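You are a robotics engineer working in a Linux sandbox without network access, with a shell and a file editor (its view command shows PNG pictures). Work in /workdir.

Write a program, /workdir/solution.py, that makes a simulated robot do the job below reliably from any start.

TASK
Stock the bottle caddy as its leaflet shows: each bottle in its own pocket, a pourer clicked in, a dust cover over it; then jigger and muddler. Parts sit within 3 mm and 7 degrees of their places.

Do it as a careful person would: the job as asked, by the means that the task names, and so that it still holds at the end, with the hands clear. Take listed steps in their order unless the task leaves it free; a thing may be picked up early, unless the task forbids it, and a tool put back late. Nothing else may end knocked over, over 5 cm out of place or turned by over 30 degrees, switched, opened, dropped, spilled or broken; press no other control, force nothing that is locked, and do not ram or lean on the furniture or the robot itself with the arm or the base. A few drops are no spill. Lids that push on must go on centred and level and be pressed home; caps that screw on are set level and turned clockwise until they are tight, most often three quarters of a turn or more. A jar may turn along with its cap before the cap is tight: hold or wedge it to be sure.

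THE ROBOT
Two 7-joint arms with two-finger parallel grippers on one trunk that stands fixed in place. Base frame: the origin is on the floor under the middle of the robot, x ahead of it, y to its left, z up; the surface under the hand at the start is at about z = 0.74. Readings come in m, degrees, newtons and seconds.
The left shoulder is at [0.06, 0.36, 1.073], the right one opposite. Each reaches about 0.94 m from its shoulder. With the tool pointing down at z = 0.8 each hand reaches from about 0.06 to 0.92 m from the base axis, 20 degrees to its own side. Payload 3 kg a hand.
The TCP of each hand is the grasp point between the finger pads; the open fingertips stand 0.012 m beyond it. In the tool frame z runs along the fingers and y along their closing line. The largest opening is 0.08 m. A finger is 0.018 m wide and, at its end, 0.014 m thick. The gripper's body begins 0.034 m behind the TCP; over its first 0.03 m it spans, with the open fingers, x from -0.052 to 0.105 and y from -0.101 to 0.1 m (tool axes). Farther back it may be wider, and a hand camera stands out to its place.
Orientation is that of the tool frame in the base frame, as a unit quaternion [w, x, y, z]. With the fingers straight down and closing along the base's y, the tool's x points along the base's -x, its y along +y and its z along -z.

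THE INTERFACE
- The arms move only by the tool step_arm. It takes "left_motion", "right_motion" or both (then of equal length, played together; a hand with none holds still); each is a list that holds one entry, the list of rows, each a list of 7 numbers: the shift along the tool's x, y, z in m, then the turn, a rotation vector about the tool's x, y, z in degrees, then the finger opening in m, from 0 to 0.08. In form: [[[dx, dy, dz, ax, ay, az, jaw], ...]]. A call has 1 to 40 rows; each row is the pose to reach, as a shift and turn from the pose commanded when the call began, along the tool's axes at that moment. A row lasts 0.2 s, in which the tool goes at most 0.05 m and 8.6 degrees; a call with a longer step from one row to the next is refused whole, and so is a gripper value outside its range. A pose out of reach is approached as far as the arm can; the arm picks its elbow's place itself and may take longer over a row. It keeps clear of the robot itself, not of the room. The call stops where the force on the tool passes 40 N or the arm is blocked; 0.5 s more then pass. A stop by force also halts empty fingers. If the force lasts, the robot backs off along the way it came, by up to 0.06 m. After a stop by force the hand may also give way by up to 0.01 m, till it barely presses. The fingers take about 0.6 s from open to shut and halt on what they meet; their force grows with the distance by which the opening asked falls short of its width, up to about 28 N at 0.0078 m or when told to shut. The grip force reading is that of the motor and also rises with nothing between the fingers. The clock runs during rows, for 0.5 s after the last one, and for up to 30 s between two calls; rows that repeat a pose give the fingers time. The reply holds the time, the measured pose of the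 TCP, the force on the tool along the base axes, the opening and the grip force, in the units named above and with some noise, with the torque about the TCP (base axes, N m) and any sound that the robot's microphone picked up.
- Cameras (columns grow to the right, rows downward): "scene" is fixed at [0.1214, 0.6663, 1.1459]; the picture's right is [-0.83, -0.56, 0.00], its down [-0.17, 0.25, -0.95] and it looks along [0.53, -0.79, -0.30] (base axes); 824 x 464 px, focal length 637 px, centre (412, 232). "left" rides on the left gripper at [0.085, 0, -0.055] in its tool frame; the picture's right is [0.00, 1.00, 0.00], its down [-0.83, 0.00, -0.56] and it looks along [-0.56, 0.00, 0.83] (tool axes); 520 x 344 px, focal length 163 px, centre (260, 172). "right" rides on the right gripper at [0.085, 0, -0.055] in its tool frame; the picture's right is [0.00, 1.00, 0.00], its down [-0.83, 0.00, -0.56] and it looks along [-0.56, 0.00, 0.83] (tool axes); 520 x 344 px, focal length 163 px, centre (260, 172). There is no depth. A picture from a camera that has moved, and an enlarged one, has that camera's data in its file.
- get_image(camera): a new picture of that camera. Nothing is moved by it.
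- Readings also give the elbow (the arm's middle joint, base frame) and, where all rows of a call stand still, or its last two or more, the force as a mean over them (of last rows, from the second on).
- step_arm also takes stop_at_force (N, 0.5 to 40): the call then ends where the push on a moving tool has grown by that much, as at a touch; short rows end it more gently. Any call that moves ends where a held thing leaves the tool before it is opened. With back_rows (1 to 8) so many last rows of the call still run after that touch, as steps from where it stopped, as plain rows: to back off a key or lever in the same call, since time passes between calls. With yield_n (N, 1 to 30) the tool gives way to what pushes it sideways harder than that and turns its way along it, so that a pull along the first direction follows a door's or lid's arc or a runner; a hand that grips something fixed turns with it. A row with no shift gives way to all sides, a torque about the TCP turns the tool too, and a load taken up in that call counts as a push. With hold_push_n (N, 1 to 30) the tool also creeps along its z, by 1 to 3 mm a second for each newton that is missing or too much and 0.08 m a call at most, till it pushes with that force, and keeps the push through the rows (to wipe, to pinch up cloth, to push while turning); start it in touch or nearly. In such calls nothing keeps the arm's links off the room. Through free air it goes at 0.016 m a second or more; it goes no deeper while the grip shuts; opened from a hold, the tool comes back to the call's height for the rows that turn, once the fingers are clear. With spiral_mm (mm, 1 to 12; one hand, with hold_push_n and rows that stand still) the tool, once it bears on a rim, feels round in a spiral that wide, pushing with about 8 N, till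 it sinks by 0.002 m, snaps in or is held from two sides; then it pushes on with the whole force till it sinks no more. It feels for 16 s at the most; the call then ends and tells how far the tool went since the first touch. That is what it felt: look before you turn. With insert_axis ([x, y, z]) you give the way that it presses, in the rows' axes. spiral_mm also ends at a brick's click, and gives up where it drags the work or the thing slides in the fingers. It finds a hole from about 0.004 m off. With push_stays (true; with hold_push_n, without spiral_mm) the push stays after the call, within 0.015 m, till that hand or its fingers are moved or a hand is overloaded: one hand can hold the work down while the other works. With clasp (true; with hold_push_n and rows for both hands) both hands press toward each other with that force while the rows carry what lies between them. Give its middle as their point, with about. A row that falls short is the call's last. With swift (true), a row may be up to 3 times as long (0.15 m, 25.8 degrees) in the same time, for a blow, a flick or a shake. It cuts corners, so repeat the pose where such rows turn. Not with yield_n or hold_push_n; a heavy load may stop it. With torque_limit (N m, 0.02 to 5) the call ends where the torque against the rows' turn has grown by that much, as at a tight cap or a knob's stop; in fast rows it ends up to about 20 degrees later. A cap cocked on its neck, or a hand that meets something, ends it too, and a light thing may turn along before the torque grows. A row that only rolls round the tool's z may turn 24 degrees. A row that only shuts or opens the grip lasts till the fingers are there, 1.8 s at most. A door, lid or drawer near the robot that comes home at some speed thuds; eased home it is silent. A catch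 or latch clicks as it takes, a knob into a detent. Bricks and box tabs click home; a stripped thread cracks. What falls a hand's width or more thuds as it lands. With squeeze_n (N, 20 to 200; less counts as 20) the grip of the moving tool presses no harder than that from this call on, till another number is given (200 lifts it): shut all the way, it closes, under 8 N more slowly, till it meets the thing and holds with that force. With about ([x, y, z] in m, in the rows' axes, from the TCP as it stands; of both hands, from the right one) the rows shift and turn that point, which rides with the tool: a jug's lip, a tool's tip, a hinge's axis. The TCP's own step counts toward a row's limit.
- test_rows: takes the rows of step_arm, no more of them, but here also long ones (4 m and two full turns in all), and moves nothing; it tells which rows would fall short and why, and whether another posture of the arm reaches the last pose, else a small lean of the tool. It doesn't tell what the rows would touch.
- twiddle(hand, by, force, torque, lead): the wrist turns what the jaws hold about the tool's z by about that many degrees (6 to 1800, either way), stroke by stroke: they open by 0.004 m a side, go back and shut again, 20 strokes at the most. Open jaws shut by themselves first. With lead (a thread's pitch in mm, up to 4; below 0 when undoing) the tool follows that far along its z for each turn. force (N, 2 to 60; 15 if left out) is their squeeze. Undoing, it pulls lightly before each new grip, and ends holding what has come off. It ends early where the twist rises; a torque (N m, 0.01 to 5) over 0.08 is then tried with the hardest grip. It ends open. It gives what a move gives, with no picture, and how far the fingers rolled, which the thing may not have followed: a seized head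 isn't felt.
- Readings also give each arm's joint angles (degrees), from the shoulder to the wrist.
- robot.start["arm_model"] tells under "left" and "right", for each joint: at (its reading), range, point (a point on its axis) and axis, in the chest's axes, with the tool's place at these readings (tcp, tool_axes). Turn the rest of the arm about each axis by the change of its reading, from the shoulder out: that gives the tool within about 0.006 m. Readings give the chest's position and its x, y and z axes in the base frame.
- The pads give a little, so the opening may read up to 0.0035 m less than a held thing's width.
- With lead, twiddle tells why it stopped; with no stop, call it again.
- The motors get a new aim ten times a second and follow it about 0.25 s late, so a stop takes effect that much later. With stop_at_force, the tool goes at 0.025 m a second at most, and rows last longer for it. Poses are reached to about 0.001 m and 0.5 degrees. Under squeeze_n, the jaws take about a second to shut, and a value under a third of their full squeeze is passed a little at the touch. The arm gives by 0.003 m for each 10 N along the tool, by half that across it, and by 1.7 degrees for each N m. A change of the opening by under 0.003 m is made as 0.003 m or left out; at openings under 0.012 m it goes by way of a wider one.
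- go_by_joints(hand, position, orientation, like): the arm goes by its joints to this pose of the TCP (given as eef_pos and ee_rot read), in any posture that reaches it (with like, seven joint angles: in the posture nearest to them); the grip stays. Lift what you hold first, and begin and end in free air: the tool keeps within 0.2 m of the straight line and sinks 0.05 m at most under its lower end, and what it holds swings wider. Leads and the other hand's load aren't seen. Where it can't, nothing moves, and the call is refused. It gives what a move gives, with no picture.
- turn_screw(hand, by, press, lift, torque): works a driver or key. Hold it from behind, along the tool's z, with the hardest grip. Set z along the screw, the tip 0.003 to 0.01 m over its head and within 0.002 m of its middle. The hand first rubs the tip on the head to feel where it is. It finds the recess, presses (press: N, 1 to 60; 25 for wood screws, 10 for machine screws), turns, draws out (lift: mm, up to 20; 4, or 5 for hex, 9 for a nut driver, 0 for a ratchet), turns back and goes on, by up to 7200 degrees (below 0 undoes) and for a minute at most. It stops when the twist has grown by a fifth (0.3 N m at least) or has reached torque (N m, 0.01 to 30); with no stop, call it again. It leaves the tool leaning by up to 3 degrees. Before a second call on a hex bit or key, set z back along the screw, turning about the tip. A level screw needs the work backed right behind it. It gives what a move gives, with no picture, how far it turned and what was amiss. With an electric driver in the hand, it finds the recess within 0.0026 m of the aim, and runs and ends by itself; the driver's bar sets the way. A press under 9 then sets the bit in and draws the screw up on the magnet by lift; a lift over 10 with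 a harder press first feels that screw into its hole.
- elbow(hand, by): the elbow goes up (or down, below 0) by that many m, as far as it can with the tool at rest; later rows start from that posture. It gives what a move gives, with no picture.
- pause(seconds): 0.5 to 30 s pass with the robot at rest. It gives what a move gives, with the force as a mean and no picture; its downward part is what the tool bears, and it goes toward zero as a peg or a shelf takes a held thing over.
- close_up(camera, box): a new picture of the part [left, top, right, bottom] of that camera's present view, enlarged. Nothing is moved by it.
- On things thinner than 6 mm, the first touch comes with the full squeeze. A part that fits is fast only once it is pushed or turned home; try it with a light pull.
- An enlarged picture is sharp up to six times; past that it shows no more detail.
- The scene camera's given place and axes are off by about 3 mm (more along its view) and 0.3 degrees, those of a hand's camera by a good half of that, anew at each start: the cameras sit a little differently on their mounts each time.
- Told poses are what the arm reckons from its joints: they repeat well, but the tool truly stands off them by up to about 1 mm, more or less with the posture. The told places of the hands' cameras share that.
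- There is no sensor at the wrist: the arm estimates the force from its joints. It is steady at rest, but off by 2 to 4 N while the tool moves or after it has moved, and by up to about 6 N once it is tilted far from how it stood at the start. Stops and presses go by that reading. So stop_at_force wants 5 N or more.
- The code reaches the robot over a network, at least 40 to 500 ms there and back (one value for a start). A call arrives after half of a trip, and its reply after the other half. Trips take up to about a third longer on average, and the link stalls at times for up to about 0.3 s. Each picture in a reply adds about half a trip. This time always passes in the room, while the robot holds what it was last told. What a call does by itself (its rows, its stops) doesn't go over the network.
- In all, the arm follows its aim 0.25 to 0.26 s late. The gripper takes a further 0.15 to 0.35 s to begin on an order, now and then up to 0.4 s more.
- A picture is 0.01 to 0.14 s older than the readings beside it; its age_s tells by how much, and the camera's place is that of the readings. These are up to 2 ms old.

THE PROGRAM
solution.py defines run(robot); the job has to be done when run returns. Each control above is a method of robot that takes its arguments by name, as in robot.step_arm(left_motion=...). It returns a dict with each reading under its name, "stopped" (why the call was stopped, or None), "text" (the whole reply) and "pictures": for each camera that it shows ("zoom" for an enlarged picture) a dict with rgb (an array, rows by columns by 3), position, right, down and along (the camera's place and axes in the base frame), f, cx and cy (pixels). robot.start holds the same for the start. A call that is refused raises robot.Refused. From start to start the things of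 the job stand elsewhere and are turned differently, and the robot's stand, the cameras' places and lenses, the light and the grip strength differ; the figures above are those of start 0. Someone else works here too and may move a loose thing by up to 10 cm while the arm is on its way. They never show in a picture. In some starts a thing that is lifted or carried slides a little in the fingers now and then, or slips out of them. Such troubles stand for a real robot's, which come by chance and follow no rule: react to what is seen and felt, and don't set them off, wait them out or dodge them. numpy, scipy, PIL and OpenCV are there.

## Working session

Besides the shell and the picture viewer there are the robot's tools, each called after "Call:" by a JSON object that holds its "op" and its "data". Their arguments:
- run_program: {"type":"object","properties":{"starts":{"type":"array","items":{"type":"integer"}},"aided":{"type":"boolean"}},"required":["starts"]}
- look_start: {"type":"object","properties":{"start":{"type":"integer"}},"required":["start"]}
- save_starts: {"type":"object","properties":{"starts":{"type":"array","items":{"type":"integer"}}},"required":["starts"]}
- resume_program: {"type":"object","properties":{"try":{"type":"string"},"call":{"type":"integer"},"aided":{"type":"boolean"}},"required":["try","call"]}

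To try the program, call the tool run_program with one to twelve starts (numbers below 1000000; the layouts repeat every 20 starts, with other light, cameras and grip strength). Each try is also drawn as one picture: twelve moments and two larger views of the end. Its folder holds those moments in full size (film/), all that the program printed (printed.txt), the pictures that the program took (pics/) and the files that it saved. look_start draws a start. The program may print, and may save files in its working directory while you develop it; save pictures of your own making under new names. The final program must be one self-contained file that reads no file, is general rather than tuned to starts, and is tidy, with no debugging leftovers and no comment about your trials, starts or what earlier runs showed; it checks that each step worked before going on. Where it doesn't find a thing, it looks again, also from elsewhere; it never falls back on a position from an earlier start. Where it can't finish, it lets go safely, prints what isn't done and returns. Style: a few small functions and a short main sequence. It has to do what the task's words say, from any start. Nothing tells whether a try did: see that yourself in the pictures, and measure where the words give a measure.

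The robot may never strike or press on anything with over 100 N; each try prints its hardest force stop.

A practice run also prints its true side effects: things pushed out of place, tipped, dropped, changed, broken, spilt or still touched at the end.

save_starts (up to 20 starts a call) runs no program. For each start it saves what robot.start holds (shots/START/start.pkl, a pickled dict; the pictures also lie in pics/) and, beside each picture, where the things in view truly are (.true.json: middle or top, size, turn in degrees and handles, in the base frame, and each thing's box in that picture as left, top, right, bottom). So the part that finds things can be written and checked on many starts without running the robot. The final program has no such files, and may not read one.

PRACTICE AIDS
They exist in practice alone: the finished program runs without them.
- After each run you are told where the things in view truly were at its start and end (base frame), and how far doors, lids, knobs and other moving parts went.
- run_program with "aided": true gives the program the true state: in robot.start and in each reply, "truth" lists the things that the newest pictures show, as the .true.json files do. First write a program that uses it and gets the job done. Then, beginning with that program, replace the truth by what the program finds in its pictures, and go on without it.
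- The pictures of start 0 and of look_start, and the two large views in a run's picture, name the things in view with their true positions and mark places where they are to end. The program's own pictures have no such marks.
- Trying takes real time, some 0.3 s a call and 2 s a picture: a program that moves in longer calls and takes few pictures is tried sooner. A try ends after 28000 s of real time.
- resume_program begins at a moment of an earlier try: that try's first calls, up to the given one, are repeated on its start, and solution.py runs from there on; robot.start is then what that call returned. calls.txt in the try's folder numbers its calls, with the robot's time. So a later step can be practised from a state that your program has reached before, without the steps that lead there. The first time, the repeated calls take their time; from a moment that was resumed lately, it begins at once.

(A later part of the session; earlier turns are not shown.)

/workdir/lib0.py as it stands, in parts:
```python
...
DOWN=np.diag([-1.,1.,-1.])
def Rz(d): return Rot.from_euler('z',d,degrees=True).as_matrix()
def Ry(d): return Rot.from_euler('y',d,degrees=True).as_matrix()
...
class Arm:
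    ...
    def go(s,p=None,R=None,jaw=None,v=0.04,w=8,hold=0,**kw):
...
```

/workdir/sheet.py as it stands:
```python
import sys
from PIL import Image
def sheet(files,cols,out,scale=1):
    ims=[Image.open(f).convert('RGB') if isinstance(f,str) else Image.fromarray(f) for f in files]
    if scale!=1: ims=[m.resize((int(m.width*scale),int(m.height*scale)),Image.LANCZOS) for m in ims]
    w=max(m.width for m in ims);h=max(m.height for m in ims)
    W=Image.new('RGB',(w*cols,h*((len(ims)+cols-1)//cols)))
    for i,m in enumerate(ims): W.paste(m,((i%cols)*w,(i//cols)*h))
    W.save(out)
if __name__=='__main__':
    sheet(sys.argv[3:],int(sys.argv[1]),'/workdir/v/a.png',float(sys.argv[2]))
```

```bash
cd /workdir; cut -c1-100 runs/007_start0/printed.txt | head -4; cut -c1-200 runs/007_start0/log.txt | grep -v "^ " | sed -n '3,24p' | cut -c7-175
```

```text
[0. 1. 0.] -0.4965 [-1.4  2.2  1. ] stopped in row 7 (right hand): the force on the tool changed by 
[0.   0.93 0.37] -0.5224 [ 0.   1.  -0.6] stopped in row 9 (right hand): the force on the tool chang
[0.   0.71 0.71] -0.5583 [0.5 3.6 0.2] stopped in row 13 (right hand): the force on the tool changed
[0.   0.32 0.95] -0.5784 [1.1 5.7 0.4] stopped in row 15 (right hand): the force on the tool changed
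go [ 0.55 -0.44  1.08] -> [ 0.5501 -0.4403  1.0795] err 0.0006 0.16 F [-2.6  0.8  0.4] w 0.0298 q [   2.9   -9.2  -11.7  127.6   -2.1   61.6 -187.8] stop None t 10.5
go [ 0.55 -0.62  1.08] -> [ 0.55   -0.4965  1.0795] err 0.1235 0.38 F [-1.4  2.2  1. ] w 0.0298 q [   0.3   -7.2  -15.3  125.3   -2.5   61.7 -193.5] stop stopped in row 
go [ 0.55 -0.44  1.08] -> [ 0.55   -0.4403  1.0809] err 0.0009 0.26 F [-0.9 -1.   1.1] w 0.0298 q [   3.    -9.3  -11.8  127.4   -2.3   61.8 -187.4] stop None t 15.0
go [ 0.55 -0.44  1.08] -> [ 0.5503 -0.4402  1.0807] err 0.0008 0.43 F [-0.8  0.3  0.4] w 0.0298 q [   2.8   -9.6   -5.1  129.4  -25.7   61.4 -169.7] stop None t 16.3
go [ 0.55 -0.62  1.08] -> [ 0.5503 -0.5224  1.0808] err 0.0976 0.38 F [ 0.   1.  -0.6] w 0.0298 q [  -1.3   -8.1  -10.6  128.4  -27.1   57.6 -177.7] stop stopped in row 
go [ 0.55 -0.44  1.08] -> [ 0.5492 -0.4402  1.0797] err 0.0009 0.11 F [ 0.8 -0.2  1.5] w 0.0298 q [   3.    -9.7   -5.3  129.7  -25.8   61.3 -169.7] stop None t 22.0
go [ 0.55 -0.44  1.08] -> [ 0.5496 -0.4394  1.0803] err 0.0008 0.34 F [ 0.1  0.7 -1.2] w 0.0298 q [   3.9   -6.3    1.3  129.4  -47.9   70.6 -152.3] stop None t 23.3
go [ 0.55 -0.62  1.08] -> [ 0.5496 -0.5583  1.0795] err 0.0617 0.27 F [0.5 3.6 0.2] w 0.0298 q [  -3.2   -5.8   -6.8  130.   -54.    60.5 -159.6] stop stopped in row 13 
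go [ 0.55 -0.44  1.08] -> [ 0.5498 -0.4404  1.0803] err 0.0005 0.28 F [0.8 0.6 0.9] w 0.0298 q [   3.8   -6.3    1.2  129.3  -47.8   70.5 -152.5] stop None t 31.2
go [ 0.55 -0.44  1.08] -> [ 0.5497 -0.4405  1.0805] err 0.0008 0.39 F [ 1.1  0.5 -1.1] w 0.0298 q [   6.7    1.     6.2  129.2  -67.7   87.3 -138.2] stop None t 32.9
go [ 0.55 -0.62  1.08] -> [ 0.5499 -0.5784  1.0796] err 0.0416 0.43 F [1.1 5.7 0.4] w 0.0296 q [  -2.4   -0.4   -3.   131.7  -79.3   74.  -141.4] stop stopped in row 15 
go [ 0.55 -0.44  1.08] -> [ 0.5498 -0.4398  1.0803] err 0.0004 0.11 F [1.8 2.2 1.6] w 0.0298 q [   6.7    1.2    6.3  129.1  -67.7   87.6 -138.4] stop None t 41.1
go [ 0.55 -0.44  1.08] -> [ 0.5508 -0.4399  1.0806] err 0.0010 0.42 F [0.4 1.8 1.5] w 0.0298 q [   4.7   -9.6   -8.5  128.9  -20.3   61.  -203.6] stop None t 43.4
go [ 0.55 -0.62  1.08] -> [ 0.5495 -0.5227  1.08  ] err 0.0973 0.15 F [-0.1  0.4 -0.6] w 0.0298 q [  25.3   -9.7  -37.5  127.2  -25.9   59.4 -208.6] stop stopped in row 
go [ 0.55 -0.44  1.08] -> [ 0.5498 -0.44    1.0802] err 0.0003 0.11 F [-0.2 -0.4 -0.2] w 0.0298 q [  28.6  -11.3  -31.1  128.8  -25.4   62.5 -199.6] stop None t 49.0
go [ 0.55 -0.44  1.08] -> [ 0.5498 -0.4396  1.0836] err 0.0036 9.35 F [ 0.4  3.7 -0.4] w 0.0298 q [  67.8  -25.   -64.6  126.8  -41.9   72.  -208.9] stop stopped in row 
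go [ 0.55 -0.62  1.08] -> [ 0.5502 -0.4413  1.0836] err 0.1787 0.30 F [-1.2  1.  -0.2] w 0.0298 q [  68.   -24.9  -64.9  126.7  -42.1   72.1 -209.2] stop stopped in row 
go [ 0.55 -0.44  1.08] -> [ 0.5498 -0.4409  1.0798] err 0.0009 0.15 F [-0.6  1.3  1.1] w 0.0298 q [  68.1  -24.7  -65.1  127.   -42.1   71.6 -208.8] stop None t 52.7
go [ 0.55 -0.44  1.08] -> [ 0.5496 -0.4291  1.0789] err 0.0110 39.94 F [ 0.2 -0.1  0.3] w 0.0298 q [  69.   -24.5  -64.6  127.3  -41.9   71.8 -207.7] stop stopped in row
go [ 0.55 -0.62  1.08] -> [ 0.5499 -0.4415  1.0789] err 0.1785 0.66 F [-0.6  2.8  1.6] w 0.0298 q [  68.5  -24.8  -65.4  127.2  -43.    71.7 -208.8] stop stopped in row 
go [ 0.55 -0.44  1.08] -> [ 0.5502 -0.4403  1.0798] err 0.0004 0.23 F [-1.3  1.5  1. ] w 0.0298 q [  68.6  -24.7  -65.3  127.   -42.7   71.9 -208.7] stop None t 56.9
go [ 0.55 -0.44  1.08] -> [ 0.5498 -0.4289  1.0785] err 0.0112 38.83 F [-0.1 -0.7  0.4] w 0.0298 q [  69.3  -24.4  -64.7  127.3  -42.3   72.  -207.7] stop stopped in row
```

```bash
cd /workdir
cat > probe.py <<'E'
def run(robot):
    L=Arm(robot,'left');R=Arm(robot,'right')
    L.go([0.4,0.4,1.15])
    R.go([0.55,-0.4,1.08],jaw=0.0)
    for n in [(0,-1,0),(0,-1,.4),(-.5,-.87,.3),(-.71,-.71,.2),(-.87,-.5,.3),(-.87,-.5,.6),(-.95,-.3,.3),(-1,0,.2),(-1,0,.4),(-1,0,.7),(-1,0,1.5),(-.87,.5,.3),(-.71,.71,.6)]:
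        n=np.array(n)/np.linalg.norm(n)
        e=np.array([0,0,1.])-n*n[2];e/=np.linalg.norm(e)
        A=np.stack([n,e,np.cross(n,e)],1);B=np.stack([[0,-1.,0],[0,0,-1.],np.cross([0,-1.,0],[0,0,-1.])],1)
        Rr=B@A.T
        R.go([0.55,-0.46,1.08],Rr)
        r=R.go([0.55,-0.62,1.08],v=0.01,stop_at_force=5)
        print(np.round(n,2),'h %.4f'%(0.598+R.mp[1]),'box32 %.4f'%(0.032*abs(n[0])+.1*abs(n[1])-.034*n[2]),(r['stopped'] or '')[30:70],R.q[6])
        R.go([0.55,-0.46,1.08])
E
cat lib0.py probe.py > solution.py
```

```text
(no output)
```

Call:
{"op": "run_program", "data": {"starts": [0]}}

```text
start 0: the program ran to its end; ended at 86 s after 41 calls; force stops 0; side effects: none; picture: runs/008_start0/film.png
truly, at the start (base frame, m): bottle caddy middle [0.592, -0.16, 0.765], turned -90.0 degrees; white rum bottle middle [0.752, 0.222, 0.82], turned 124.0 degrees; dust cover middle [0.462, -0.141, 0.77], turned -12.0 degrees; cacao liqueur bottle middle [0.663, 0.102, 0.82], turned -60.0 degrees; dust cover middle [0.481, -0.298, 0.77], turned -10.0 degrees; banana liqueur bottle middle [0.547, 0.073, 0.82], turned 111.0 degrees; dust cover middle [0.676, -0.505, 0.77], turned -34.0 degrees; blue curacao bottle middle [0.401, -0.04, 0.82], turned 56.0 degrees; dust cover middle [0.406, -0.189, 0.77], turned 71.0 degrees; brass jigger middle [0.432, 0.122, 0.777], turned -76.0 degrees; beech muddler middle [0.6, -0.403, 0.817], turned -82.0 degrees; pourer middle [0.421, -0.529, 0.752], turned 146.0 degrees; pourer middle [0.379, -0.371, 0.752], turned -21.0 degrees; pourer middle [0.387, -0.298, 0.752], turned 168.0 degrees; pourer middle [0.599, -0.521, 0.752], turned -171.0 degrees; pourer drying block middle [0.54, -0.411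, 0.76], turned -82.0 degrees
truly, at the end (base frame, m): bottle caddy middle [0.592, -0.16, 0.765], turned -90.0 degrees; white rum bottle middle [0.752, 0.222, 0.82], turned 124.0 degrees; dust cover middle [0.462, -0.141, 0.77], turned -12.0 degrees; cacao liqueur bottle middle [0.663, 0.102, 0.82], turned -60.0 degrees; dust cover middle [0.481, -0.298, 0.77], turned -10.0 degrees; banana liqueur bottle middle [0.547, 0.073, 0.82], turned 111.0 degrees; dust cover middle [0.676, -0.505, 0.77], turned -34.0 degrees; blue curacao bottle middle [0.401, -0.04, 0.82], turned 56.0 degrees; dust cover middle [0.406, -0.189, 0.77], turned 71.0 degrees; brass jigger middle [0.432, 0.122, 0.777], turned -76.0 degrees; beech muddler middle [0.6, -0.403, 0.817], turned -82.0 degrees; pourer middle [0.421, -0.529, 0.752], turned 146.0 degrees; pourer middle [0.379, -0.371, 0.752], turned -21.0 degrees; pourer middle [0.387, -0.298, 0.752], turned 168.0 degrees; pourer middle [0.599, -0.521, 0.752], turned -171.0 degrees; pourer drying block middle [0.54, -0.411, 0.76], turned -82.0 degrees
[ 0. -1.  0.] h 0.0986 box32 0.1000  the force on the tool changed by as muc -15.7
[ 0.   -0.93  0.37] h 0.0754 box32 0.0802  the force on the tool changed by as muc 1.2
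[-0.48 -0.83  0.29] h 0.0757 box32 0.0886  the force on the tool changed by as muc 26.0
[-0.69 -0.69  0.2 ] h 0.1197 box32 0.0849  the force on the tool changed by as muc 40.6
[-0.83 -0.48  0.29] h 0.0456 box32 0.0646 : the force on the tool changed by as mu 53.1
[-0.74 -0.43  0.51] h 0.0312 box32 0.0491 : the force on the tool changed by as mu 65.9
[-0.91 -0.29  0.29] h 0.0372 box32 0.0482 : the force on the tool changed by as mu 64.7
[-0.98  0.    0.2 ] h 0.0408 box32 0.0247 : the force on the tool changed by as mu 77.3
[-0.93  0.    0.37] h 0.1102 box32 0.0171  the force on the tool changed by as muc 94.1
[-0.82  0.    0.57] h 0.1268 box32 0.0067  the force on the tool changed by as muc 106.9
[-0.55  0.    0.83] h 0.0134 box32 -0.0105 : the force on the tool changed by as mu 115.3
[-0.83  0.48  0.29] h 0.0451 box32 0.0646 : the force on the tool changed by as mu 107.6
[-0.61  0.61  0.51] h 0.1309 box32 0.0627  the force on the tool changed by as muc 116.7
```

```bash
cd /workdir
cat > probe.py <<'E'
def tool(az,tilt):
    return Rz(az)@Ry(-tilt)@DOWN
def run(robot):
    L=Arm(robot,'left');R=Arm(robot,'right')
    def zoom(box=[190,110,330,270]): robot.close_up(camera='right',box=box)
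    def say(t): print(t,R.mp,R.F,'w',R.w,'g',R.last['right_grip_force'],(R.last['stopped'] or '')[:80],[l for l in R.last['text'].split('\n') if not l.startswith(('left_','right_','chest','clock')) and 'joints allow' not in l and 'stopped' not in l])
    L.go([0.4,0.4,1.15])
    R.go([0.566,-0.187,1.0],jaw=0.05); R.go([0.566,-0.187,0.883],v=0.02)
    R.go(jaw=0); say('bottle'); zoom([160,140,360,290])
    R.go([0.566,-0.187,0.95],hold=3); say('lift')
    R.go([0.73,-0.197,0.95],v=0.02); robot.get_image(camera='right'); zoom([160,90,360,230])
    R.go([0.73,-0.197,0.895],v=0.005,stop_at_force=8); say('pocket')
    R.go(jaw=0.05); R.go([0.73,-0.197,1.0]); zoom([200,110,320,230])
    a=np.array([np.cos(np.radians(122)),np.sin(np.radians(122)),0]); g=np.array([0.541,-0.35,0.7535])-0.0095*a
    Rg=Rz(122+180)@Ry(-30)@DOWN@Rz(180)
    print(np.round(Rg,2))
    R.go([0.55,-0.3,1.0],Rz(90)@DOWN,jaw=0.045)
    R.go(g+[0,0,0.12],Rg); robot.get_image(camera='right')
    R.go(g+[0,0,0.03]); zoom([180,110,340,270])
    R.go(g,v=0.005,stop_at_force=10); say('down')
    R.go(jaw=0); say('pourer'); zoom([200,190,320,290])
    R.go(g+[0,0,0.25]); zoom([200,190,320,290]); say('up')
    H=Rg.T@a
    Ri=tool(40,60)
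    print('axis',Ri@H)
    R.go([0.69,-0.23,1.0],Ri)
    top=0.916
    R.go([0.73,-0.197,top+0.0275+0.03],hold=1); robot.get_image(camera='right'); zoom([200,190,320,310]); robot.get_image(camera='scene')
    R.go([0.73,-0.197,top+0.0275+0.004],hold=1); zoom([200,190,320,310])
    for k in range(8):
        r=R.go(R.p-[0,0,0.004],v=0.002,stop_at_force=10,hold=3); say('in')
        if r['stopped']: break
    zoom([200,190,320,310])
    R.go(jaw=0.045); R.go(R.p-0.05*R.R[:,2]); zoom([200,150,320,270])
    R.go([0.7,-0.2,1.05],DOWN); R.go([0.73,-0.197,1.02],DOWN); zoom([220,120,300,200])
    R.go([0.73+0.06,-0.197,1.02],Ry(15)@DOWN); robot.get_image(camera='right')
E
cat lib0.py probe.py > solution.py
```

```text
(no output)
```

Call:
{"op": "run_program", "data": {"starts": [10]}}

```text
start 10: the program ran to its end; ended at 78 s after 47 calls; force stops 0; side effects: none; picture: runs/009_start10/film.png
truly, at the start (base frame, m): bottle caddy middle [0.692, -0.16, 0.765], turned -90.0 degrees; white rum bottle middle [0.567, 0.042, 0.82], turned 46.0 degrees; dust cover middle [0.479, -0.283, 0.77], turned 92.0 degrees; cacao liqueur bottle middle [0.71, 0.053, 0.82], turned 70.0 degrees; dust cover middle [0.529, -0.459, 0.77], turned 116.0 degrees; banana liqueur bottle middle [0.566, -0.187, 0.82], turned -20.0 degrees; dust cover middle [0.539, -0.088, 0.77], turned 72.0 degrees; blue curacao bottle middle [0.695, 0.168, 0.82], turned 77.0 degrees; dust cover middle [0.652, -0.53, 0.77], turned 151.0 degrees; brass jigger middle [0.572, 0.131, 0.777], turned -68.0 degrees; beech muddler middle [0.744, -0.407, 0.817], turned -78.0 degrees; pourer middle [0.473, -0.522, 0.752], turned 94.0 degrees; pourer middle [0.541, -0.35, 0.752], turned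 -58.0 degrees; pourer middle [0.738, -0.498, 0.752], turned 143.0 degrees; pourer middle [0.58, -0.277, 0.752], turned 1.0 degrees; cream charger middle [0.64, 0.28, 0.782], turned -90.0 degrees
truly, at the end (base frame, m): bottle caddy middle [0.692, -0.16, 0.765], turned -90.0 degrees; white rum bottle middle [0.567, 0.042, 0.82], turned 46.0 degrees; dust cover middle [0.478, -0.28, 0.77], turned 93.0 degrees; cacao liqueur bottle middle [0.71, 0.053, 0.82], turned 70.0 degrees; dust cover middle [0.529, -0.459, 0.77], turned 116.0 degrees; banana liqueur bottle middle [0.73, -0.198, 0.836], turned -21.0 degrees; dust cover middle [0.539, -0.088, 0.77], turned 72.0 degrees; blue curacao bottle middle [0.695, 0.168, 0.82], turned 77.0 degrees; dust cover middle [0.652, -0.53, 0.77], turned 151.0 degrees; brass jigger middle [0.572, 0.131, 0.777], turned -68.0 degrees; beech muddler middle [0.744, -0.407, 0.817], turned -78.0 degrees; pourer middle [0.473, -0.522, 0.752], turned 94.0 degrees; pourer middle [0.731, -0.198, 0.932], turned -140.0 degrees; pourer middle [0.738, -0.498, 0.752], turned 143.0 degrees; pourer middle [0.58, -0.277, 0.752], turned 1.0 degrees; caddy leaflet middle [0.896, -0.15, 0.873], turned -90.0 degrees
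bottle [ 0.5662 -0.1869  0.8834] [-1.4  0.4  0.2] w 0.0239 g 44.3  []
lift [ 0.5664 -0.1877  0.9501] [-1.2  0.8 -3.2] w 0.0239 g 44.9  []
pocket [ 0.7307 -0.1974  0.8996] [-1.  -0.3 -0.8] w 0.0235 g 43.8 stopped in row 11 (right hand): the force on the tool changed by as much as was  []
[[ 0.46 -0.85  0.26]
 [-0.73 -0.53 -0.42]
 [ 0.5   0.   -0.87]]
down [ 0.5457 -0.3575  0.7549] [-2.2  0.1  7.2] w 0.0447 g 0.9  []
pourer [ 0.5457 -0.357   0.7549] [-0.3  1.3  7.8] w 0.0235 g 43.6  []
up [ 0.5454 -0.3576  1.0038] [-1.2 -0.5  0.9] w 0.0235 g 43.9  []
axis [0. 0. 1.]
in [ 0.7295 -0.1972  0.9434] [-1.5  2.   0.2] w 0.0235 g 43.6  []
in [ 0.7293 -0.1975  0.9399] [-1.1  2.8  0.5] w 0.0235 g 44.0  []
in [ 0.7296 -0.1971  0.9356] [-2.6  2.  -0.2] w 0.0235 g 44.0  []
in [ 0.7293 -0.1974  0.9317] [-3.1  2.2 -0.1] w 0.0235 g 43.7  []
in [ 0.7297 -0.1973  0.93  ] [-4.3  2.3  5.7] w 0.0235 g 43.8  []
in [ 0.7301 -0.1971  0.93  ] [-5.   2.  13.1] w 0.0235 g 43.7  []
in [ 0.7301 -0.1973  0.9299] [-5.6  1.8 20.5] w 0.0235 g 44.2  []
in [ 0.7298 -0.1976  0.9298] [-6.   1.2 28.4] w 0.0235 g 44.1  []
```

```bash
cd /workdir; python3 - <<'E'
import glob
from PIL import Image
import numpy as np
from sheet import sheet
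fs=[f for f in sorted(glob.glob('runs/009_start10/pics/*.png')) if '/000_' not in f and 'scene' not in f]
print([f[-14:] for f in fs])
sheet([(255*(np.array(Image.open(f).convert('RGB'))/255.)**.7).astype(np.uint8) for f in fs],4,'v/a.png',0.8)
E
```

```text
['s/006_zoom.png', '/010_right.png', 's/012_zoom.png', 's/017_zoom.png', '/021_right.png', 's/023_zoom.png', 's/027_zoom.png', 's/029_zoom.png', '/033_right.png', 's/034_zoom.png', 's/037_zoom.png', 's/049_zoom.png', 's/052_zoom.png', 's/057_zoom.png', '/059_right.png']
```

View /workdir/v/a.png

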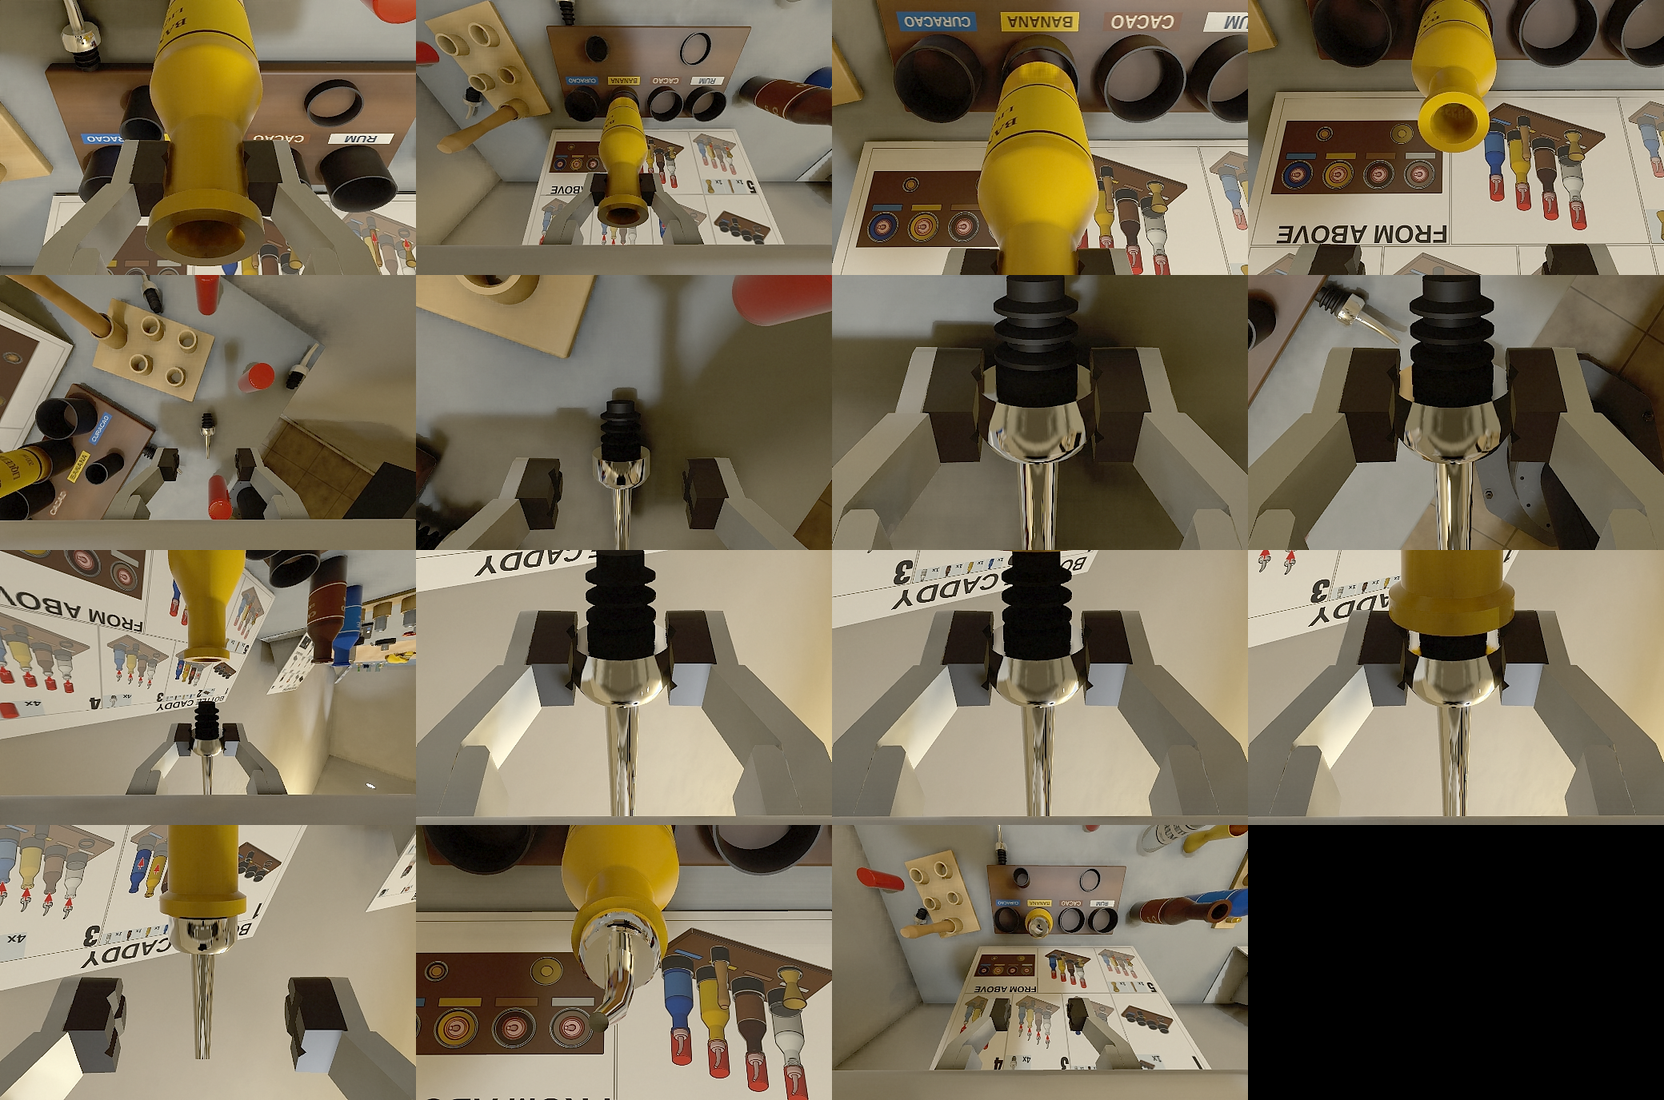

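```bash
cd /workdir
tail -4 runs/009_start10/calls.txt
cat > probe.py <<'E'
def run(robot):
    L=Arm(robot,'left');R=Arm(robot,'right')
    def zoom(box=[190,110,330,270]): robot.close_up(camera='right',box=box)
    def say(t): print(t,R.mp,R.F,'w',R.w,'g',R.last['right_grip_force'],(R.last['stopped'] or '')[:80],[l for l in R.last['text'].split('\n') if not l.startswith(('left_','right_','chest','clock')) and 'joints allow' not in l and 'stopped' not in l])
    P=np.array([0.7305,-0.1977,0])
    R.go(P+[0,0,1.0],Rz(40)@DOWN,jaw=0.03); zoom([200,120,320,220])
    R.go(P+[0,0,0.945],v=0.01); zoom([200,180,320,300])
    R.go(jaw=0,squeeze_n=20); say('spout'); zoom([200,180,320,300])
    R.go(R=Rz(90)@DOWN); say('twisted'); zoom([200,180,320,300])
    for k in range(8):
        r=R.go(R.p-[0,0,0.002],v=0.002,hold=3); say('in')
        if r['stopped'] or R.F[2]>29: break
    zoom([200,180,320,300])
    R.go(P+[0,0,0.947],v=0.002,hold=3); say('pull');zoom([200,180,320,300])
    R.go(P+[0,0,0.943],v=0.002,hold=3)
    R.go(jaw=0.03); R.go(P+[0,0,1.0]); zoom([200,120,320,220])
    R.go(P+[0,0,1.05],DOWN)
    R.go([0.539,-0.088,1.05],jaw=0.05); R.go([0.539,-0.088,0.785],v=0.03); R.go(jaw=0,squeeze_n=20); say('cover'); zoom([180,150,340,300])
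    R.go([0.539,-0.088,1.03]); R.go(P+[0,0,1.03],hold=1); zoom([180,110,340,300])
    R.go(P+[0,0,0.985],v=0.005); 
    for k in range(10):
        r=R.go(R.p-[0,0,0.004],v=0.002,hold=3); say('cov')
        if r['stopped'] or R.F[2]>20: break
    zoom([180,110,340,300])
    R.go(jaw=0.05); R.go(P+[0,0,1.05]); zoom([180,110,340,270])
    R.go([0.744,-0.407,1.05]); R.go([0.744,-0.407,0.872],v=0.03); R.go(jaw=0,squeeze_n=200); say('muddler'); zoom([180,130,340,300])
    R.go([0.744,-0.407,0.93],v=0.01); say('up'); R.go([0.648,-0.3,0.93]); R.go([0.648,-0.233,0.93],hold=1); zoom([180,90,340,250])
    R.go([0.648,-0.233,0.872],v=0.005,stop_at_force=8); say('mud in'); R.go(jaw=0.05); R.go([0.648,-0.233,1.05])
    R.go([0.5,-0.4,1.1]); L.go([0.572,0.131,1.1],jaw=0.07); L.go([0.572,0.131,0.82]); L.go(jaw=0,squeeze_n=20); print('jigger',L.w,L.last['left_grip_force']); robot.close_up(camera='left',box=[160,130,360,300])
    L.go([0.572,0.131,1.0]); robot.close_up(camera='left',box=[160,130,360,300])
E
cat lib0.py probe.py > solution.py
```

```text
44 75.1 s step_arm
45 75.5 s close_up
46 77.3 s step_arm
47 77.7 s get_image
```

Call:
{"op": "resume_program", "data": {"try": "runs/009_start10", "call": 46}}

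```text
start 10: the program ran to its end; ended at 196 s after 64 calls; force stops 1, the hardest at 93 N; side effects: none; picture: runs/010_start10/film.png
truly, at the start (base frame, m): bottle caddy middle [0.692, -0.16, 0.765], turned -90.0 degrees; white rum bottle middle [0.567, 0.042, 0.82], turned 46.0 degrees; dust cover middle [0.479, -0.283, 0.77], turned 92.0 degrees; cacao liqueur bottle middle [0.71, 0.053, 0.82], turned 70.0 degrees; dust cover middle [0.529, -0.459, 0.77], turned 116.0 degrees; banana liqueur bottle middle [0.566, -0.187, 0.82], turned -20.0 degrees; dust cover middle [0.539, -0.088, 0.77], turned 72.0 degrees; blue curacao bottle middle [0.695, 0.168, 0.82], turned 77.0 degrees; dust cover middle [0.652, -0.53, 0.77], turned 151.0 degrees; brass jigger middle [0.572, 0.131, 0.777], turned -68.0 degrees; beech muddler middle [0.744, -0.407, 0.817], turned -78.0 degrees; pourer middle [0.473, -0.522, 0.752], turned 94.0 degrees; pourer middle [0.541, -0.35, 0.752], turned -58.0 degrees; pourer middle [0.738, -0.498, 0.752], turned 143.0 degrees; pourer middle [0.58, -0.277, 0.752], turned 1.0 degrees; cream charger middle [0.64, 0.28, 0.782], turned -90.0 degrees
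truly, at the end (base frame, m): bottle caddy middle [0.692, -0.16, 0.765], turned -90.0 degrees; white rum bottle middle [0.567, 0.042, 0.82], turned 46.0 degrees; dust cover middle [0.478, -0.28, 0.77], turned 93.0 degrees; cacao liqueur bottle middle [0.71, 0.053, 0.82], turned 70.0 degrees; dust cover middle [0.529, -0.459, 0.77], turned 116.0 degrees; banana liqueur bottle middle [0.731, -0.198, 0.836], turned -20.0 degrees; dust cover middle [0.731, -0.198, 0.946], turned 75.0 degrees; blue curacao bottle middle [0.695, 0.168, 0.82], turned 77.0 degrees; dust cover middle [0.652, -0.53, 0.77], turned 151.0 degrees; brass jigger middle [0.572, 0.131, 0.777], turned -68.0 degrees; beech muddler middle [0.647, -0.234, 0.824], turned -78.0 degrees; pourer middle [0.473, -0.522, 0.752], turned 94.0 degrees; pourer middle [0.738, -0.498, 0.752], turned 143.0 degrees; pourer middle [0.58, -0.277, 0.752], turned 1.0 degrees; cream charger middle [0.56, 0.28, 0.782], turned -90.0 degrees; cream charger middle [0.6, 0.28, 0.782], turned -90.0 degrees
spout [ 0.7303 -0.1968  0.9464] [-1.4  0.5 -0.7] w 0.0078 g 23.6  []
twisted [ 0.7307 -0.1953  0.9467] [-1.5 -0.8  2.1] w 0.0078 g 23.6  []
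in [ 0.7311 -0.1958  0.9465] [-1.8 -0.9  6. ] w 0.0078 g 22.9  []
in [ 0.7312 -0.1959  0.9464] [-2.3 -1.   9.3] w 0.0078 g 23.5  []
in [ 0.7315 -0.196   0.9463] [-2.8 -0.6 12.8] w 0.0078 g 23.5  []
in [ 0.7314 -0.1959  0.9462] [-3.4 -1.3 15.6] w 0.0078 g 23.9  []
in [ 0.7316 -0.1962  0.9452] [-4.  -1.6 17.3] w 0.0078 g 23.8  ['heard: snap']
in [ 0.732  -0.1955  0.9445] [-4.3 -1.2 19.2] w 0.0078 g 23.6  []
in [ 0.7323 -0.1955  0.9431] [-4.7 -0.6 19.5] w 0.0078 g 23.9  []
in [ 0.7322 -0.1957  0.9422] [-5.1 -0.4 21.2] w 0.0078 g 23.9  []
pull [ 0.7307 -0.1966  0.9419] [-1.1  1.3 13.2] w 0.0078 g 23.9  []
cover [ 0.5398 -0.0888  0.7849] [-1.3  0.5  1. ] w 0.0315 g 17.7  []
cov [ 0.7309 -0.1973  0.9805] [-0.7  1.  -0.6] w 0.0315 g 17.5  []
cov [ 0.7309 -0.1973  0.9774] [-1.2  1.1 -0.5] w 0.0315 g 17.5  []
cov [ 0.7311 -0.1971  0.9728] [-0.9  1.3 -0.1] w 0.0315 g 17.2  []
cov [ 0.7312 -0.1972  0.969 ] [-0.8  1.   0.4] w 0.0315 g 17.3  []
cov [ 0.7312 -0.1973  0.9647] [ 0.   1.7 -0.2] w 0.0315 g 17.4  []
cov [ 0.7307 -0.197   0.961 ] [1.4 2.  0.6] w 0.0315 g 17.1  []
cov [ 0.7312 -0.197   0.961 ] [-0.2  1.8  6.8] w 0.0315 g 17.3  []
cov [ 0.7312 -0.197   0.9609] [ 0.3  2.3 13. ] w 0.0315 g 17.3  []
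cov [ 0.7321 -0.1973  0.959 ] [-1.4  1.3 17.4] w 0.0313 g 21.5  []
cov [ 0.732  -0.1971  0.9589] [-1.1  0.6 23.9] w 0.0313 g 22.1  []
muddler [ 0.7439 -0.4076  0.8722] [-3.3  1.5  0.6] w 0.0199 g 44.1  []
up [ 0.7438 -0.4072  0.9307] [-0.7 -0.3  0.2] w 0.0199 g 43.8  []
mud in [ 0.6487 -0.2334  0.8785] [ 0.2 -0.1  0.5] w 0.0199 g 44.3 stopped in row 12 (right hand): the force on the tool changed by as much as was  []
jigger 0.0 12.1
```

```bash
cd /workdir; grep -n "stop stopped" -A1 runs/010_start10/log.txt | cut -c1-330; tail -9 runs/010_start10/log.txt | cut -c1-220; sed -n 1,5p runs/010_start10/log.txt | cut -c1-130; python3 - <<'E'
import glob
from PIL import Image
import numpy as np
from sheet import sheet
fs=[f for f in sorted(glob.glob('runs/010_start10/pics/*.png')) if '/000_' not in f and 'scene' not in f][-16:]
print([f[-12:-9] for f in fs])
sheet([(255*(np.array(Image.open(f).convert('RGB'))/255.)**.7).astype(np.uint8) for f in fs],4,'v/a.png',0.7)
E
```

```text
43:right go [ 0.648 -0.233  0.872] -> [ 0.6487 -0.2334  0.8785] err 0.0065 0.00 F [ 0.2 -0.1  0.5] w 0.0199 q [ 30.4  25.5 -18.7 115.9  12.2  40.3   3.8] stop stopped in row 12 (right hand): the force on the tool changed by as much as was asked; the commanded pose now lies on the row's line, as far along as the tool got t 176.6
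44-     ["stopped in row 12 (right hand): the force on the tool changed by as much as was asked; the commanded pose now lies on the row's line, as far along as the tool got"]
--
49:left go [0.572 0.131 0.82 ] -> [0.5762 0.1278 0.8623] err 0.0426 3.06 F [ 0.4 -0.7  0.6] w 0.0699 q [ 11.4  21.2  12.2 125.5  -4.   32.   25.6] stop stopped in row 8 (left hand): the force on the tool passed its limit at 93 N (the readings are from after the stop); the commanded pose is now the measured one t 188.0
50-     ['stops so far: 1, the hardest at 93 N', 'stopped in row 8 (left hand): the force on the tool passed its limit at 93 N (the readings are from after the stop); the commanded pose is now the measured one']
right go [ 0.648 -0.233  1.05 ] -> [ 0.6472 -0.2339  1.0501] err 0.0012 0.00 F [-0.8  1.7 -0.7] w 0.05 q [ 31.9  10.6 -20.9 108.9   4.2  61.    9.1] stop None t 180.0
right go [ 0.5 -0.4  1.1] -> [ 0.4994 -0.4007  1.0992] err 0.0012 0.16 F [-1.7  1.2  0.1] w 0.05 q [ 24.5 -22.5 -27.2 135.4 -11.1  64.9   3.6] stop None t 182.1
left go [0.572 0.131 1.1  ] -> [0.5714 0.1324 1.1011] err 0.0019 0.00 F [0.  0.1 1.7] w 0.0699 q [ 11.6   0.8  12.5 113.   -0.2  66.1  24.2] stop None t 185.5
left go [0.572 0.131 0.82 ] -> [0.5762 0.1278 0.8623] err 0.0426 3.06 F [ 0.4 -0.7  0.6] w 0.0699 q [ 11.4  21.2  12.2 125.5  -4.   32.   25.6] stop stopped in row 8 (left hand): the force on the tool passed its limit at
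     ['stops so far: 1, the hardest at 93 N', 'stopped in row 8 (left hand): the force on the tool passed its limit at 93 N (the readings are from after the stop); the commanded pose is now the measured one']
left go [0.5762 0.1278 0.8623] -> [0.5768 0.1278 0.8632] err 0.0011 0.70 F [-0.1  0.   0.9] w 0.0 q [ 12.   21.2  11.7 125.2  -4.8  32.4  26.5] stop None t 193.2
     ['stops so far: 1, the hardest at 93 N']
left go [0.572 0.131 1.   ] -> [0.5726 0.1288 1.0008] err 0.0024 0.92 F [0.  0.3 0.5] w 0.0 q [ 10.6   6.3  13.6 122.1   0.   50.2  23.7] stop None t 195.5
     ['stops so far: 1, the hardest at 93 N']
right go [ 0.7305 -0.1977  1.    ] -> [ 0.7297 -0.1961  1.0016] err 0.0024 0.18 F [-3.   0.3  0.3] w 0.0296 q [ 27.   29.2 -16.2  
right go [ 0.7305 -0.1977  0.945 ] -> [ 0.7302 -0.1966  0.9462] err 0.0017 0.16 F [-1.6  1.  -0.7] w 0.0296 q [ 26.2  32.8 -15.1  
right go [ 0.7305 -0.1977  0.945 ] -> [ 0.7303 -0.1968  0.9464] err 0.0017 0.12 F [-1.4  0.5 -0.7] w 0.0078 q [ 26.2  32.7 -15.1  
right go [ 0.7305 -0.1977  0.945 ] -> [ 0.7307 -0.1953  0.9467] err 0.0029 0.48 F [-1.5 -0.8  2.1] w 0.0078 q [ 20.5  32.1  -8.   
right go [ 0.7305 -0.1977  0.943 ] -> [ 0.7311 -0.1958  0.9465] err 0.0040 0.30 F [-1.8 -0.9  6. ] w 0.0078 q [ 20.4  32.2  -8.   
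['061', '064', '066', '069', '080', '083', '088', '094', '098', '113', '116', '121', '126', '136', '138']
```

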